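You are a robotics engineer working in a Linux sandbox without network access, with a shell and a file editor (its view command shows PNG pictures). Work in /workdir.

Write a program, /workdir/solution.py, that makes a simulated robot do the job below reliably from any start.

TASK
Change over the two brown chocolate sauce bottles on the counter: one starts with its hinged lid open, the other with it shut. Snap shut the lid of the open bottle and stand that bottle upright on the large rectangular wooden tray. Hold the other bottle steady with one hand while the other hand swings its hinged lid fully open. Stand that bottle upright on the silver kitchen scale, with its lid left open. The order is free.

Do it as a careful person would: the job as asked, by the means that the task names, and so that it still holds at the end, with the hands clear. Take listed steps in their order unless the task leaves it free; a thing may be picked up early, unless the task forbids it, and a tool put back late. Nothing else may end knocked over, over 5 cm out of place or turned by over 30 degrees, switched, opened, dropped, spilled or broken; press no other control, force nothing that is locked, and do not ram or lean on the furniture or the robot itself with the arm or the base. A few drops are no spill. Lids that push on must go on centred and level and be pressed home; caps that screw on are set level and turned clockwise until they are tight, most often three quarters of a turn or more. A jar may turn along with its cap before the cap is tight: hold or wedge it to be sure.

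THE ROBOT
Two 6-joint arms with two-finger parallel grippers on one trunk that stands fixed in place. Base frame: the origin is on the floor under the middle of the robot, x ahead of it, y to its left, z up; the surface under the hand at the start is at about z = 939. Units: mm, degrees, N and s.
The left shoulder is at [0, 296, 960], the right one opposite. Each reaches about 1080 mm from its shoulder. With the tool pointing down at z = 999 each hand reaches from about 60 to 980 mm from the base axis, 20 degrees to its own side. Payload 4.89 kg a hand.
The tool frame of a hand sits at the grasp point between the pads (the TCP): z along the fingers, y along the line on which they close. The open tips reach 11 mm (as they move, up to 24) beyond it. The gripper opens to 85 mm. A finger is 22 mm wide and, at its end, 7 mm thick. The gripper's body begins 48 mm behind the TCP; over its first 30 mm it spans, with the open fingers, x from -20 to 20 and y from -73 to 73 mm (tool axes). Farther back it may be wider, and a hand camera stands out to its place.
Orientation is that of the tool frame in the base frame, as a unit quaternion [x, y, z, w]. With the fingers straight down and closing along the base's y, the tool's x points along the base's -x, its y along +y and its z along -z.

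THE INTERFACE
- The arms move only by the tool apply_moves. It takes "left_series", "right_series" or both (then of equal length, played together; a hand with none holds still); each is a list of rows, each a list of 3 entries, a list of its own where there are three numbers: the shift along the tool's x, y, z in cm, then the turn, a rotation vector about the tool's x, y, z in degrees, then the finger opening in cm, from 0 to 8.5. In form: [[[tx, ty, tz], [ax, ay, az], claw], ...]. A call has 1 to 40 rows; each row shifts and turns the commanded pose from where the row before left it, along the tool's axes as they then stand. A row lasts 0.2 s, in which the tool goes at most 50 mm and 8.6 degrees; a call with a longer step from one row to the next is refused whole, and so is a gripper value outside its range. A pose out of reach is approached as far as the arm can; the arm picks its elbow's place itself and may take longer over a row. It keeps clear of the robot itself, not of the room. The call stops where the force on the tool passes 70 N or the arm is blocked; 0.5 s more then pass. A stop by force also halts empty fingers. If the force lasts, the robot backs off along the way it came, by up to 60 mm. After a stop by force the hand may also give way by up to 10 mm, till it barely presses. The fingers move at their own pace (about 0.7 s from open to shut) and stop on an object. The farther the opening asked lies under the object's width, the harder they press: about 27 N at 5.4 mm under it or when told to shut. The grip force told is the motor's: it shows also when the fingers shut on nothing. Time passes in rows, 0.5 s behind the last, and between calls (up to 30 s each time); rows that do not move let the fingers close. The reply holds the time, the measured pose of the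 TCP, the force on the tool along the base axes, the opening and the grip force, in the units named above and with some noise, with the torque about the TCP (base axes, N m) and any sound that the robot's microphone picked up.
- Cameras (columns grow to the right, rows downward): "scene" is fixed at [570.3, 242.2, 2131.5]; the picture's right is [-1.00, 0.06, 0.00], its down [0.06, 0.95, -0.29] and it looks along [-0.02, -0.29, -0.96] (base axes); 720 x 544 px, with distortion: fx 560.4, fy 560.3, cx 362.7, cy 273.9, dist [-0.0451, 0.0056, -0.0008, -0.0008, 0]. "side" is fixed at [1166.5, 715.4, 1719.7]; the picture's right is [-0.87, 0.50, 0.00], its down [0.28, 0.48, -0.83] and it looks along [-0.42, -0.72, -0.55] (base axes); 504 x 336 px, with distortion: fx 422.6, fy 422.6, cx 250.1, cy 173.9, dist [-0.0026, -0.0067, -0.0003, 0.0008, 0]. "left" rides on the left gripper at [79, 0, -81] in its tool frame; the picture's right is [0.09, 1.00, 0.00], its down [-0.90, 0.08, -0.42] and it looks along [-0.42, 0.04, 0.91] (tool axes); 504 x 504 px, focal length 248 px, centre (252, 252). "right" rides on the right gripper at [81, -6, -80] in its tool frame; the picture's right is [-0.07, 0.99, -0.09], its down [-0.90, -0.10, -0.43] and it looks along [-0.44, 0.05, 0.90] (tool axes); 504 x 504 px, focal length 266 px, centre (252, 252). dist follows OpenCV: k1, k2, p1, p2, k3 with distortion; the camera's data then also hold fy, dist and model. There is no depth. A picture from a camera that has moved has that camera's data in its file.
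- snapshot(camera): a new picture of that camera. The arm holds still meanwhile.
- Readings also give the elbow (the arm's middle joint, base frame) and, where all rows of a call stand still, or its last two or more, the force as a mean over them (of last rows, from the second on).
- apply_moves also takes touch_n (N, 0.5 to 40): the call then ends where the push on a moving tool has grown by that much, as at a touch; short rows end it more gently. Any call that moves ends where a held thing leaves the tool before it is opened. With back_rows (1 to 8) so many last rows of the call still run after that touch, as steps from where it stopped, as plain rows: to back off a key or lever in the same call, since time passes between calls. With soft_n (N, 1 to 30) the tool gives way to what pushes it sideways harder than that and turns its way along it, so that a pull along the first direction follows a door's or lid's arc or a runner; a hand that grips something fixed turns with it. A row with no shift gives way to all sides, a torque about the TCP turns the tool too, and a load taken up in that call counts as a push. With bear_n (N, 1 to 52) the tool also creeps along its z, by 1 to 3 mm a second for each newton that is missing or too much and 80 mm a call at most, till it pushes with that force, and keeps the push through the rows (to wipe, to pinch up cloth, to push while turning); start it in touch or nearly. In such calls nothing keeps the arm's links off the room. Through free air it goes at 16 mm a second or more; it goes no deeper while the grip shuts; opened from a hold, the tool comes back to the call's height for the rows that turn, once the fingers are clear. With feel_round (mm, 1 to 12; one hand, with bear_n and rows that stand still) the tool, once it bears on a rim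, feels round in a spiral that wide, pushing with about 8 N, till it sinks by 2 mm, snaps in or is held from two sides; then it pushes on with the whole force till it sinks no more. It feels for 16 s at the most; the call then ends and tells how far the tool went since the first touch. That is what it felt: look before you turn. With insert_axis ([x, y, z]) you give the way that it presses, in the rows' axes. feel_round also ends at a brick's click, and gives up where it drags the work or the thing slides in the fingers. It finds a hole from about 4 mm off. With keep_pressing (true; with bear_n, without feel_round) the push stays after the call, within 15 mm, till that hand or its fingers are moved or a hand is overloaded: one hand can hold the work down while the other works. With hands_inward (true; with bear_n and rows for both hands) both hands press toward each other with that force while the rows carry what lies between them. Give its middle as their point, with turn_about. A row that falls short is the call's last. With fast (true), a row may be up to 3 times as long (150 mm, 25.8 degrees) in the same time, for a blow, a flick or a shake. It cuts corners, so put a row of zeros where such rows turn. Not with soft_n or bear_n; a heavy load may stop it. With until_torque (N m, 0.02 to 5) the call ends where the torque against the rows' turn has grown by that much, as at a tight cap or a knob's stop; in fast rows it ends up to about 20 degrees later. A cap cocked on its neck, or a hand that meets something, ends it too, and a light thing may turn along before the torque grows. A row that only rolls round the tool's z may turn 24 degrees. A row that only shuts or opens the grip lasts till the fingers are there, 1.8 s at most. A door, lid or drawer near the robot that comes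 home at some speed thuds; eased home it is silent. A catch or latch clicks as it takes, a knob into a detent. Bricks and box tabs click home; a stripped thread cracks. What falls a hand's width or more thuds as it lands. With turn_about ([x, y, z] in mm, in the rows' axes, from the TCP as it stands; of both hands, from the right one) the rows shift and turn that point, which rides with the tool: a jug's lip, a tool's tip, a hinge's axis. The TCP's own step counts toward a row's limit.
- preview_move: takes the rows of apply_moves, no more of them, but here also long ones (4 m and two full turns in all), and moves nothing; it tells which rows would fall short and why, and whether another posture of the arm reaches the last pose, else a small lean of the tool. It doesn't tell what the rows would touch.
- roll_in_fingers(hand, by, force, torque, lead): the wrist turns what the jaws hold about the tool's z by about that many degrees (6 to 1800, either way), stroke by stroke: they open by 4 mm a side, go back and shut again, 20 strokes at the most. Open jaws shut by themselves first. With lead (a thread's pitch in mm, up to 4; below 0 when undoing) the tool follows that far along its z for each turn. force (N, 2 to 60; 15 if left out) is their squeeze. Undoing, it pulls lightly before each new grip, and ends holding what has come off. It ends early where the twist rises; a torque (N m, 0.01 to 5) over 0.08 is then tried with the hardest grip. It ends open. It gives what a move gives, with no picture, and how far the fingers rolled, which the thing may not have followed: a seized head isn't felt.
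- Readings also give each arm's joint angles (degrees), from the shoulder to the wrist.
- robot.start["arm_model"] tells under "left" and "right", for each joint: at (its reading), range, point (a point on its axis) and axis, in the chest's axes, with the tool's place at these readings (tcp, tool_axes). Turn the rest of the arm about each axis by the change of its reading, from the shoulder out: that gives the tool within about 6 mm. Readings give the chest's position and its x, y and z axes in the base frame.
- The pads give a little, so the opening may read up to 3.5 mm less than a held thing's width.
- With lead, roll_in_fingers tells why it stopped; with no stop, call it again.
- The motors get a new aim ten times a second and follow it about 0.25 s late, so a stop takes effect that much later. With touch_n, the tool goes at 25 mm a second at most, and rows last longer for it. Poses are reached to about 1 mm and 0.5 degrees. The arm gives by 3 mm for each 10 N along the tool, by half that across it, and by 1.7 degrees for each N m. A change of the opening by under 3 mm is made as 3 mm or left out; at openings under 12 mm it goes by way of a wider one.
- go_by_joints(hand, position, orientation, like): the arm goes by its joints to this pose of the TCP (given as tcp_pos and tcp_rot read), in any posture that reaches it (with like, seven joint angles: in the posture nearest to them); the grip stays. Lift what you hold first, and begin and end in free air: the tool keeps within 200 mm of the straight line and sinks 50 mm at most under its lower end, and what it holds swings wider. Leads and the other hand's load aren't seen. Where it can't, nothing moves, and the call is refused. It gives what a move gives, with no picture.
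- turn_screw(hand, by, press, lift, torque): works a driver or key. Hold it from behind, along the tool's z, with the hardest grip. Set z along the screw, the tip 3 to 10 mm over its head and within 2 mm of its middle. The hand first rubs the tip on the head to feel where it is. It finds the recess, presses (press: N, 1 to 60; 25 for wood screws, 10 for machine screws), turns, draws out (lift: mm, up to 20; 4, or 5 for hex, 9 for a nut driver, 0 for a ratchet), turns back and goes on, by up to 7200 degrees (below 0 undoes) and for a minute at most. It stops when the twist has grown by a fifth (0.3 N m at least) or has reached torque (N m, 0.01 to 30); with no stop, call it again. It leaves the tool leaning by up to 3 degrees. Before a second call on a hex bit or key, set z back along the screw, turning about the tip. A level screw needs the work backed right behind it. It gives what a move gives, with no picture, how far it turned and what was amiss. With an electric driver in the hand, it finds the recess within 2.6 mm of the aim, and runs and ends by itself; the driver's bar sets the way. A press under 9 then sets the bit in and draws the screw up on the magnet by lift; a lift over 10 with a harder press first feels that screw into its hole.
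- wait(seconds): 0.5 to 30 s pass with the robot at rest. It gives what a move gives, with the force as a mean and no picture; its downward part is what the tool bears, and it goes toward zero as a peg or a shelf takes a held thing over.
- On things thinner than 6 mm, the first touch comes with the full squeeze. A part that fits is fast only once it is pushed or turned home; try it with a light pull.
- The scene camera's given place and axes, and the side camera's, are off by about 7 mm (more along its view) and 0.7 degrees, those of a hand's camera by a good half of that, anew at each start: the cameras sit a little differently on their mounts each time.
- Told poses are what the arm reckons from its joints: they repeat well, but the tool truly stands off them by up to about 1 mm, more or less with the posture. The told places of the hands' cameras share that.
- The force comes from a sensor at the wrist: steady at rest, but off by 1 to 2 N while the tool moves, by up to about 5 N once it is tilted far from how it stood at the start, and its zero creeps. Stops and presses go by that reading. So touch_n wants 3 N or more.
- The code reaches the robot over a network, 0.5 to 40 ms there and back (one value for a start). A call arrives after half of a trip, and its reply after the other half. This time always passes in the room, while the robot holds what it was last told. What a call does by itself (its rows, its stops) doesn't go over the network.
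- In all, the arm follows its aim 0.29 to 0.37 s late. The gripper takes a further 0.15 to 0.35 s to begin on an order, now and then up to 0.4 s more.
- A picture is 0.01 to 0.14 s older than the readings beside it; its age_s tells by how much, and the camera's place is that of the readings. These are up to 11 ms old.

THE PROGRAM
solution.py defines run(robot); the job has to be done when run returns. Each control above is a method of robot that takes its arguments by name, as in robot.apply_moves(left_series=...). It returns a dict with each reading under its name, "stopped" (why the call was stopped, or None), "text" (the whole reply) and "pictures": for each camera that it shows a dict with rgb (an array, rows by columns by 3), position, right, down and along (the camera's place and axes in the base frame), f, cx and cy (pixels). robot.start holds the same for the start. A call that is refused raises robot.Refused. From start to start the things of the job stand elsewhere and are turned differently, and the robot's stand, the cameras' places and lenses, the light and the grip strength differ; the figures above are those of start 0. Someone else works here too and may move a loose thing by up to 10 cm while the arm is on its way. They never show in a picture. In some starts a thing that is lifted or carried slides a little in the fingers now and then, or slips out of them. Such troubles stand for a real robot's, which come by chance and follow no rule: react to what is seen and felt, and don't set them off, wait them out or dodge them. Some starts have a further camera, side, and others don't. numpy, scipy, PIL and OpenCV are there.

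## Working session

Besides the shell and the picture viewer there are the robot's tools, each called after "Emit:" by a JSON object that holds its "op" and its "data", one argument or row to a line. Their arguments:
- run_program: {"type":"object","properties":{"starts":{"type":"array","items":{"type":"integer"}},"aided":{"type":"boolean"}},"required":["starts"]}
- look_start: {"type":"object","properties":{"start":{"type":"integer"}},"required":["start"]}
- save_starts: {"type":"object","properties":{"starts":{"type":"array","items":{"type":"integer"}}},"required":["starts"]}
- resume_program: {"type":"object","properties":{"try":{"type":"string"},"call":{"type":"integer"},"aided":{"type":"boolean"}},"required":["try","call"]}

Start 0 reads:
time: 0.0
left_tcp_pos: [368.4, 122.9, 1256.0]
left_tcp_rot: [0.0, 1.0, 0.0, -0.001]
left_ft_force: [0.0, 0.0, 0.0]
left_torque: [0.0, 0.0, 0.0]
left_grip_width: 85.2
left_gripper_force: 0.0
left_joint angles: [25.6, -9.1, 0.0, 81.5, 72.4, 90.0, 25.6]
left_elbow: [-4.1, 443.0, 1380.1]
right_tcp_pos: [422.4, -217.5, 1256.5]
right_tcp_rot: [0.002, 1.0, 0.001, 0.0]
right_ft_force: [0.0, 0.0, 0.0]
right_torque: [0.0, 0.0, 0.0]
right_grip_width: 85.2
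right_gripper_force: 0.1
right_joint angles: [10.3, -10.9, 0.0, 82.9, 72.1, 89.9, 10.5]
right_elbow: [-20.0, -427.1, 1377.0]
chest position: [0.2, -0.0, 960.1]
chest axes: [[1.0, -0.0002, 0.0], [0.0002, 1.0, 0.0], [0.0, 0.0, 1.0]]
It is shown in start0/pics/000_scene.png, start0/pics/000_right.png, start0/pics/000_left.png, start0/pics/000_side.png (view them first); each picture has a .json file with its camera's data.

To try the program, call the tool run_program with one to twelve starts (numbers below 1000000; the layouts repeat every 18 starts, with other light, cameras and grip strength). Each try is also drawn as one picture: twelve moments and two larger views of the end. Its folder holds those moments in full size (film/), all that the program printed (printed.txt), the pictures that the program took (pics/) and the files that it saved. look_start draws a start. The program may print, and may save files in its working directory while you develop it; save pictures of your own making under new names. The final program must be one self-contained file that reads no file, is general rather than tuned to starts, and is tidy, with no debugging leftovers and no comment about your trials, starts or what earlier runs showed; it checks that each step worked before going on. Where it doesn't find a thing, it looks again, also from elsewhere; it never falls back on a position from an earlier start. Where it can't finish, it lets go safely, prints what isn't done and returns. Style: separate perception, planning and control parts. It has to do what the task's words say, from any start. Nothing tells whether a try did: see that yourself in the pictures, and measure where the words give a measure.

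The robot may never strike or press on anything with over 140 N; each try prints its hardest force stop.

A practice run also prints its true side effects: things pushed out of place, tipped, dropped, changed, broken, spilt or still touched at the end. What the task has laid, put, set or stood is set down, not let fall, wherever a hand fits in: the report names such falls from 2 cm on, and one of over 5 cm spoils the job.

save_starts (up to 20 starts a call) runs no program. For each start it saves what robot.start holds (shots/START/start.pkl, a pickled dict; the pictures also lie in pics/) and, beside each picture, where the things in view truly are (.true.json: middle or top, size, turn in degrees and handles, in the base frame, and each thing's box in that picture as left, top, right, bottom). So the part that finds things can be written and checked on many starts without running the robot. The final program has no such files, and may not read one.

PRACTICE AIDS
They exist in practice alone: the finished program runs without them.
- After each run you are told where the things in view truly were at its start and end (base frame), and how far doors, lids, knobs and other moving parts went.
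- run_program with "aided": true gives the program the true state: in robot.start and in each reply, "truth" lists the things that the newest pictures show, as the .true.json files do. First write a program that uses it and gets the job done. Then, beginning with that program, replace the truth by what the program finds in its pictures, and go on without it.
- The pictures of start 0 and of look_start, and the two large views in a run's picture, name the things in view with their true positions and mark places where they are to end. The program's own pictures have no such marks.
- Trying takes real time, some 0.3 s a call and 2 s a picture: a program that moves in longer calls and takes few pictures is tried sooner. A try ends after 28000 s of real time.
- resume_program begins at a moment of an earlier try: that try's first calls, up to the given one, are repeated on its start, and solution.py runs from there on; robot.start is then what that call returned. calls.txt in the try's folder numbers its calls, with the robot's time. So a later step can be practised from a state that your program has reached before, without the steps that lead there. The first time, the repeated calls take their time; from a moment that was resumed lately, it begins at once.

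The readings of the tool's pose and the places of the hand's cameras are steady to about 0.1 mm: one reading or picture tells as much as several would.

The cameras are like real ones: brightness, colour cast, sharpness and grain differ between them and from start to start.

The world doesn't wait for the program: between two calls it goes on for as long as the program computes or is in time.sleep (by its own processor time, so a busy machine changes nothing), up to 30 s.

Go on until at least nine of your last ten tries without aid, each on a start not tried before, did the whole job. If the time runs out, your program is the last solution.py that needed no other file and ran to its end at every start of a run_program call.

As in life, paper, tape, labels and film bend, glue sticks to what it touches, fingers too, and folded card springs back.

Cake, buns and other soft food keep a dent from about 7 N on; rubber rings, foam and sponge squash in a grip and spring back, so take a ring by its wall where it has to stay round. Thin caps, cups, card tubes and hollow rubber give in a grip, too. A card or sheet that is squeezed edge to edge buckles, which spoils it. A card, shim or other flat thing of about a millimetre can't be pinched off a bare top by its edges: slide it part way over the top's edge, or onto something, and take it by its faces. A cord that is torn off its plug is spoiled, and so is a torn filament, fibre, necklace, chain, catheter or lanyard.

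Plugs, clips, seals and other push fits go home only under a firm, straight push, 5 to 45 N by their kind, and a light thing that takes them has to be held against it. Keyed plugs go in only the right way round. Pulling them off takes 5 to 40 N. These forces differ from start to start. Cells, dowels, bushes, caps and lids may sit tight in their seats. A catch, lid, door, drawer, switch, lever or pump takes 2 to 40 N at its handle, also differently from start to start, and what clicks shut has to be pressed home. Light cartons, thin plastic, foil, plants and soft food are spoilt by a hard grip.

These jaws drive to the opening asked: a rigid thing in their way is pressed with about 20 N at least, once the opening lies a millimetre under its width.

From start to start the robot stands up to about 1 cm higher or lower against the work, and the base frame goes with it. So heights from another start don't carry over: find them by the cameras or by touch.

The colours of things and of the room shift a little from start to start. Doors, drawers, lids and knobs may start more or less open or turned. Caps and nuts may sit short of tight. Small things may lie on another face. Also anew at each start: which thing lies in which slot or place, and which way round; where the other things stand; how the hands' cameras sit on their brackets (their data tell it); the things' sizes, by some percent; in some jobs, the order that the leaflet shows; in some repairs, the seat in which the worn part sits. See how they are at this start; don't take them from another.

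```bash
cd /workdir; ls -laR . | head -50; cat start0/pics/*.json; nproc; python3 -c "import cv2, scipy, numpy; print(cv2.__version__, scipy.__version__, numpy.__version__)"
```

```text
.:
total 16
drwxr-xr-x  4 agent agent 4096 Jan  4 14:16 .
drwxr-xr-x 22 root  root  4096 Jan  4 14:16 ..
drwxr-xr-x  2 agent agent 4096 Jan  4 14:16 pics
drwxr-xr-x  3 agent agent 4096 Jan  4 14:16 start0

./pics:
total 8
drwxr-xr-x 2 agent agent 4096 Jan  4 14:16 .
drwxr-xr-x 4 agent agent 4096 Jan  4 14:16 ..

./start0:
total 12
drwxr-xr-x 3 agent agent 4096 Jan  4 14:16 .
drwxr-xr-x 4 agent agent 4096 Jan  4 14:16 ..
drwxr-xr-x 2 agent agent 4096 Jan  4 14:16 pics

./start0/pics:
total 1516
drwxr-xr-x 2 agent agent   4096 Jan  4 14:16 .
drwxr-xr-x 3 agent agent   4096 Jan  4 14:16 ..
-rw-r--r-- 1 agent agent    194 Jan  1  1970 000_left.json
-rw-r--r-- 1 agent agent 343561 Jan  1  1970 000_left.png
-rw-r--r-- 1 agent agent    197 Jan  1  1970 000_right.json
-rw-r--r-- 1 agent agent 401762 Jan  1  1970 000_right.png
-rw-r--r-- 1 agent agent    276 Jan  1  1970 000_scene.json
-rw-r--r-- 1 agent agent 529608 Jan  1  1970 000_scene.png
-rw-r--r-- 1 agent agent    277 Jan  1  1970 000_side.json
-rw-r--r-- 1 agent agent 241712 Jan  1  1970 000_side.png
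{"position": [288.5, 122.9, 1335.3], "right": [-0.086, 0.9963, 0.0025], "down": [0.9028, 0.0769, 0.4231], "along": [0.4213, 0.0387, -0.906], "f": 248.2, "cx": 252.0, "cy": 252.0, "age_s": 0.092}{"position": [340.7, -222.5, 1336.4], "right": [0.0702, 0.9933, 0.0916], "down": [0.8958, -0.1031, 0.4322], "along": [0.4388, 0.0517, -0.8971], "f": 265.6, "cx": 252.0, "cy": 252.0, "age_s": 0.091}{"position": [570.3, 242.2, 2131.5], "right": [-0.9979, 0.0646, 0.0], "down": [0.0618, 0.9541, -0.2929], "along": [-0.0189, -0.2923, -0.9561], "f": 560.4, "cx": 362.7, "cy": 273.9, "fy": 560.3, "dist": [-0.0451, 0.0056, -0.0008, -0.0008, 0], "model": "radial", "age_s": 0.076}{"position": [1166.5, 715.4, 1719.7], "right": [-0.8662, 0.4996, 0.0], "down": [0.2772, 0.4806, -0.8319], "along": [-0.4157, -0.7207, -0.5549], "f": 422.6, "cx": 250.1, "cy": 173.9, "fy": 422.6, "dist": [-0.0026, -0.0067, -0.0003, 0.0008, 0], "model": "radial", "age_s": 0.102}2
4.12.0 1.16.1 2.3.5
```

View /workdir/start0/pics/000_scene.png

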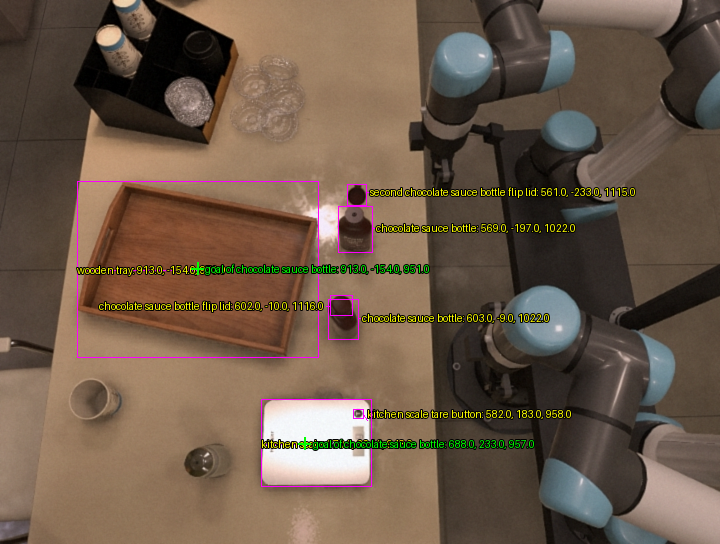

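View /workdir/start0/pics/000_right.png

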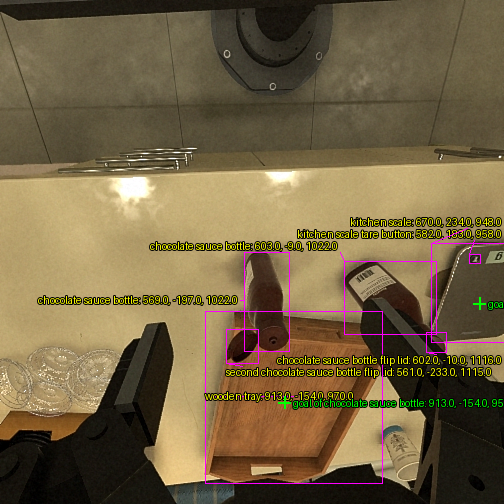

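View /workdir/start0/pics/000_left.png

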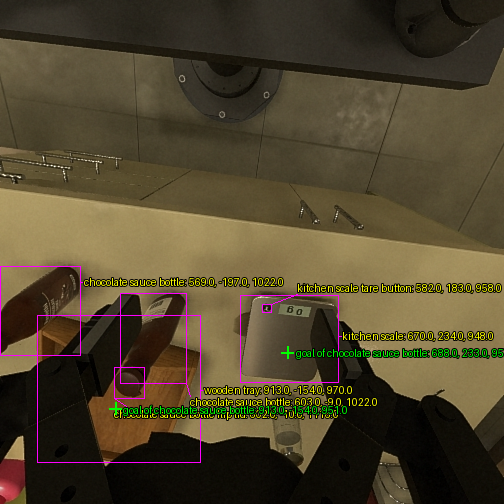

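View /workdir/start0/pics/000_side.png

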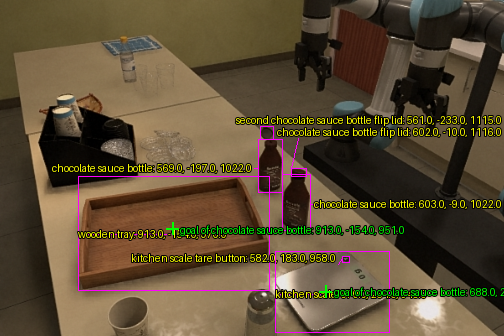

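Emit:
{"op": "save_starts", "data": {
  "starts": [0,1,2,3,4,5,6,7,8,9,10,11,12,13,14,15,16,17]
}}

```text
shots/0: start.pkl, pics/000_scene.true.json, pics/000_right.true.json, pics/000_left.true.json, pics/000_side.true.json
shots/1: start.pkl, pics/000_scene.true.json, pics/000_right.true.json, pics/000_left.true.json, pics/000_side.true.json
shots/2: start.pkl, pics/000_scene.true.json, pics/000_right.true.json, pics/000_left.true.json, pics/000_side.true.json
shots/3: start.pkl, pics/000_scene.true.json, pics/000_right.true.json, pics/000_left.true.json, pics/000_side.true.json
shots/4: start.pkl, pics/000_scene.true.json, pics/000_right.true.json, pics/000_left.true.json, pics/000_side.true.json
shots/5: start.pkl, pics/000_scene.true.json, pics/000_right.true.json, pics/000_left.true.json, pics/000_side.true.json
shots/6: start.pkl, pics/000_scene.true.json, pics/000_right.true.json, pics/000_left.true.json, pics/000_side.true.json
shots/7: start.pkl, pics/000_scene.true.json, pics/000_right.true.json, pics/000_left.true.json, pics/000_side.true.json
shots/8: start.pkl, pics/000_scene.true.json, pics/000_right.true.json, pics/000_left.true.json, pics/000_side.true.json
shots/9: start.pkl, pics/000_scene.true.json, pics/000_right.true.json, pics/000_left.true.json, pics/000_side.true.json
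shots/10: start.pkl, pics/000_scene.true.json, pics/000_right.true.json, pics/000_left.true.json, pics/000_side.true.json
shots/11: start.pkl, pics/000_scene.true.json, pics/000_right.true.json, pics/000_left.true.json, pics/000_side.true.json
shots/12: start.pkl, pics/000_scene.true.json, pics/000_right.true.json, pics/000_left.true.json, pics/000_side.true.json
shots/13: start.pkl, pics/000_scene.true.json, pics/000_right.true.json, pics/000_left.true.json, pics/000_side.true.json
shots/14: start.pkl, pics/000_scene.true.json, pics/000_right.true.json, pics/000_left.true.json, pics/000_side.true.json
shots/15: start.pkl, pics/000_scene.true.json, pics/000_right.true.json, pics/000_left.true.json, pics/000_side.true.json
shots/16: start.pkl, pics/000_scene.true.json, pics/000_right.true.json, pics/000_left.true.json, pics/000_side.true.json
shots/17: start.pkl, pics/000_scene.true.json, pics/000_right.true.json, pics/000_left.true.json, pics/000_side.true.json
```

```bash
cd /workdir; ls shots/0 shots/0/pics; cat shots/0/pics/000_scene.true.json; echo; python3 -c "
import pickle
s=pickle.load(open('shots/0/start.pkl','rb'))
for k,v in s.items():
    if k=='pictures':
        for c,p in v.items(): print(c,{a:(b if a!='rgb' else (b.shape,b.dtype)) for a,b in p.items()})
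    else: print(k,repr(v))
"
```

```text
shots/0:
pics
start.pkl

shots/0/pics:
000_left.json
000_left.png
000_left.true.json
000_right.json
000_right.png
000_right.true.json
000_scene.json
000_scene.png
000_scene.true.json
000_side.json
000_side.png
000_side.true.json
{"time_s": 0.0, "things": [{"name": "second chocolate sauce bottle flip lid", "centre": [561.0, -233.0, 1115.0], "handles": [[558.0, -247.0, 1130.0]], "moves": "turns", "axis": [0.98, -0.2, 0.0], "pivot": [565.0, -215.0, 1106.0], "now": 143.4, "shut_open": [0.0, 150.0], "box": [347, 184, 366, 205]}, {"name": "chocolate sauce bottle", "centre": [569.0, -197.0, 1022.0], "size": [72.0, 46.0, 166.0], "yaw": 169.0, "tilt": 0, "foot_top_z": [939.0, 1105.0], "box": [338, 206, 372, 252]}, {"name": "wooden tray", "centre": [913.0, -154.0, 970.0], "size": [460.0, 310.0, 62.0], "yaw": 165.0, "tilt": 0, "foot_top_z": [939.0, 1001.0], "handles": [[1130.0, -211.0, 995.0], [696.0, -97.0, 995.0]], "box": [77, 181, 318, 357]}, {"name": "chocolate sauce bottle", "centre": [603.0, -9.0, 1022.0], "size": [72.0, 46.0, 166.0], "yaw": 121.0, "tilt": 0, "foot_top_z": [939.0, 1105.0], "box": [328, 299, 358, 339]}, {"name": "chocolate sauce bottle flip lid", "centre": [602.0, -10.0, 1116.0], "handles": [[619.0, 1.0, 1119.0]], "moves": "turns", "axis": [0.52, -0.85, 0.0], "pivot": [587.0, -19.0, 1106.0], "now": 18.0, "shut_open": [0.0, 150.0], "box": [330, 295, 352, 315]}, {"name": "kitchen scale pan", "top": [688.0, 233.0, 957.0], "size": [146.0, 140.0], "yaw": -93.0}, {"name": "kitchen scale tare button", "centre": [582.0, 183.0, 958.0], "handles": [[582.0, 183.0, 960.0]], "moves": "slides", "axis": [0.0, 0.0, -1.0], "now": -0.0, "shut_open": [0.0, 2.0], "box": [353, 409, 363, 418]}, {"name": "kitchen scale", "centre": [670.0, 234.0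, 948.0], "size": [170.0, 220.0, 18.0], "yaw": -93.0, "tilt": 0, "foot_top_z": [939.0, 957.0], "box": [261, 399, 371, 486]}]}
stopped None
text 'time: 0.0\nleft_tcp_pos: [368.4, 122.9, 1256.0]\nleft_tcp_rot: [0.0, 1.0, 0.0, -0.001]\nleft_ft_force: [0.0, 0.0, 0.0]\nleft_torque: [0.0, 0.0, 0.0]\nleft_grip_width: 85.2\nleft_gripper_force: 0.0\nleft_joint angles: [25.6, -9.1, 0.0, 81.5, 72.4, 90.0, 25.6]\nleft_elbow: [-4.1, 443.0, 1380.1]\nright_tcp_pos: [422.4, -217.5, 1256.5]\nright_tcp_rot: [0.002, 1.0, 0.001, 0.0]\nright_ft_force: [0.0, 0.0, 0.0]\nright_torque: [0.0, 0.0, 0.0]\nright_grip_width: 85.2\nright_gripper_force: 0.1\nright_joint angles: [10.3, -10.9, 0.0, 82.9, 72.1, 89.9, 10.5]\nright_elbow: [-20.0, -427.1, 1377.0]\nchest position: [0.2, -0.0, 960.1]\nchest axes: [[1.0, -0.0002, 0.0], [0.0002, 1.0, 0.0], [0.0, 0.0, 1.0]]'
time 0.0
left_tcp_pos [368.4, 122.9, 1256.0]
left_tcp_rot [0.0, 1.0, 0.0, -0.001]
left_ft_force [0.0, 0.0, 0.0]
left_torque [0.0, 0.0, 0.0]
left_grip_width 85.2
left_gripper_force 0.0
left_joint angles [25.6, -9.1, 0.0, 81.5, 72.4, 90.0, 25.6]
left_elbow [-4.1, 443.0, 1380.1]
right_tcp_pos [422.4, -217.5, 1256.5]
right_tcp_rot [0.002, 1.0, 0.001, 0.0]
right_ft_force [0.0, 0.0, 0.0]
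right_torque [0.0, 0.0, 0.0]
right_grip_width 85.2
right_gripper_force 0.1
right_joint angles [10.3, -10.9, 0.0, 82.9, 72.1, 89.9, 10.5]
right_elbow [-20.0, -427.1, 1377.0]
chest position [0.2, -0.0, 960.1]
chest axes [[1.0, -0.0002, 0.0], [0.0002, 1.0, 0.0], [0.0, 0.0, 1.0]]
scene {'position': array([ 570.3,  242.2, 2131.5]), 'right': array([-0.9979,  0.0646,  0.    ]), 'down': array([ 0.0618,  0.9541, -0.2929]), 'along': array([-0.0189, -0.2923, -0.9561]), 'f': 560.4, 'cx': 362.7, 'cy': 273.9, 'fy': 560.3, 'dist': array([-0.0451,  0.0056, -0.0008, -0.0008,  0.    ]), 'model': 'radial', 'age_s': 0.076, 'rgb': ((544, 720, 3), dtype('uint8'))}
right {'position': array([ 340.7, -222.5, 1336.4]), 'right': array([0.0702, 0.9933, 0.0916]), 'down': array([ 0.8958, -0.1031,  0.4322]), 'along': array([ 0.4388,  0.0517, -0.8971]), 'f': 265.6, 'cx': 252.0, 'cy': 252.0, 'age_s': 0.091, 'rgb': ((504, 504, 3), dtype('uint8'))}
left {'position': array([ 288.5,  122.9, 1335.3]), 'right': array([-0.086 ,  0.9963,  0.0025]), 'down': array([0.9028, 0.0769, 0.4231]), 'along': array([ 0.4213,  0.0387, -0.906 ]), 'f': 248.2, 'cx': 252.0, 'cy': 252.0, 'age_s': 0.092, 'rgb': ((504, 504, 3), dtype('uint8'))}
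side {'position': array([1166.5,  715.4, 1719.7]), 'right': array([-0.8662,  0.4996,  0.    ]), 'down': array([ 0.2772,  0.4806, -0.8319]), 'along': array([-0.4157, -0.7207, -0.5549]), 'f': 422.6, 'cx': 250.1, 'cy': 173.9, 'fy': 422.6, 'dist': array([-0.0026, -0.0067, -0.0003,  0.0008,  0.    ]), 'model': 'radial', 'age_s': 0.102, 'rgb': ((336, 504, 3), dtype('uint8'))}
arm_model {'left': {'at': [25.64, -9.1, 0.0, 81.5, 72.37, 89.95, 25.62], 'range': [[-170.0, 170.0], [-95.0, 112.0], [0.0, 0.0], [2.0, 164.0], [-66.0, 273.0], [-170.0, 170.0], [-175.0, 175.0]], 'point': [[60.0, 420.0, 0.0], [0.3, 295.6, 0.0], [0.3, 295.6, 0.0], [-3.6, 442.8, 419.7], [333.3, 281.1, 538.1], [278.3, 166.6, 538.1], [368.4, 123.3, 438.1]], 'axis': [[0.0, 0.0, -1.0], [0.4327, 0.9015, 0.0], [0.0, 0.0, 0.0], [0.4327, 0.9015, 0.0], [-0.4327, -0.9015, 0.0], [0.9015, -0.4327, -0.0007], [0.001, 0.0005, 1.0]], 'slides': [False, False, False, False, False, False, False], 'tcp': [368.2, 123.2, 296.0], 'tool_axes': [[-1.0, 0.0004, 0.001], [0.0004, 1.0, -0.0005], [-0.001, -0.0005, -1.0]]}, 'right': {'at': [10.32, -10.9, 0.0, 82.92, 72.09, 89.91, 10.48], 'range': [[-170.0, 170.0], [-95.0, 112.0], [0.0, 0.0], [2.0, 164.0], [-66.0, 273.0], [-170.0, 170.0], [-175.0, 175.0]], 'point': [[60.0, -420.0, 0.0], [35.3, -284.2, 0.0], [35.3, -284.2, 0.0], [-20.3, -427.5, 417.3], [346.6, -360.7, 538.3], [323.8, -235.8, 538.3], [422.3, -217.7, 438.4]], 'axis': [[0.0, 0.0, 1.0], [-0.1791, 0.9838, 0.0], [0.0, 0.0, 0.0], [-0.1791, 0.9838, 0.0], [0.1791, -0.9838, 0.0], [-0.9838, -0.1791, -0.001], [0.0007, 0.0017, -1.0]], 'slides': [False, False, False, False, False, False, False], 'tcp': [422.4, -217.4, 296.3], 'tool_axes': [[-1.0, 0.0028, -0.0007], [0.0028, 1.0, 0.0017], [0.0007, 0.0017, -1.0]]}}
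```

```bash
cd /workdir; mkdir -p v; python3 -c "
import cv2, numpy as np
for g in range(3):
    ims=[]
    for i in range(6*g,6*g+6):
        im=cv2.imread(f'shots/{i}/pics/000_scene.png'); print(i,im.shape)
        im=cv2.resize(im,(720,544))
        cv2.putText(im,str(i),(10,30),0,1,(0,255,255),2)
        ims.append(im)
    cv2.imwrite(f'v/scene{g}.png',np.vstack([np.hstack(ims[:3]),np.hstack(ims[3:])]))
"; pip list 2>/dev/null
```

```text
0 (544, 720, 3)
1 (544, 720, 3)
2 (544, 720, 3)
3 (544, 720, 3)
4 (544, 720, 3)
5 (544, 720, 3)
6 (544, 720, 3)
7 (544, 720, 3)
8 (544, 720, 3)
9 (544, 720, 3)
10 (544, 720, 3)
11 (544, 720, 3)
12 (544, 720, 3)
13 (544, 720, 3)
14 (544, 720, 3)
15 (544, 720, 3)
16 (544, 720, 3)
17 (544, 720, 3)
```

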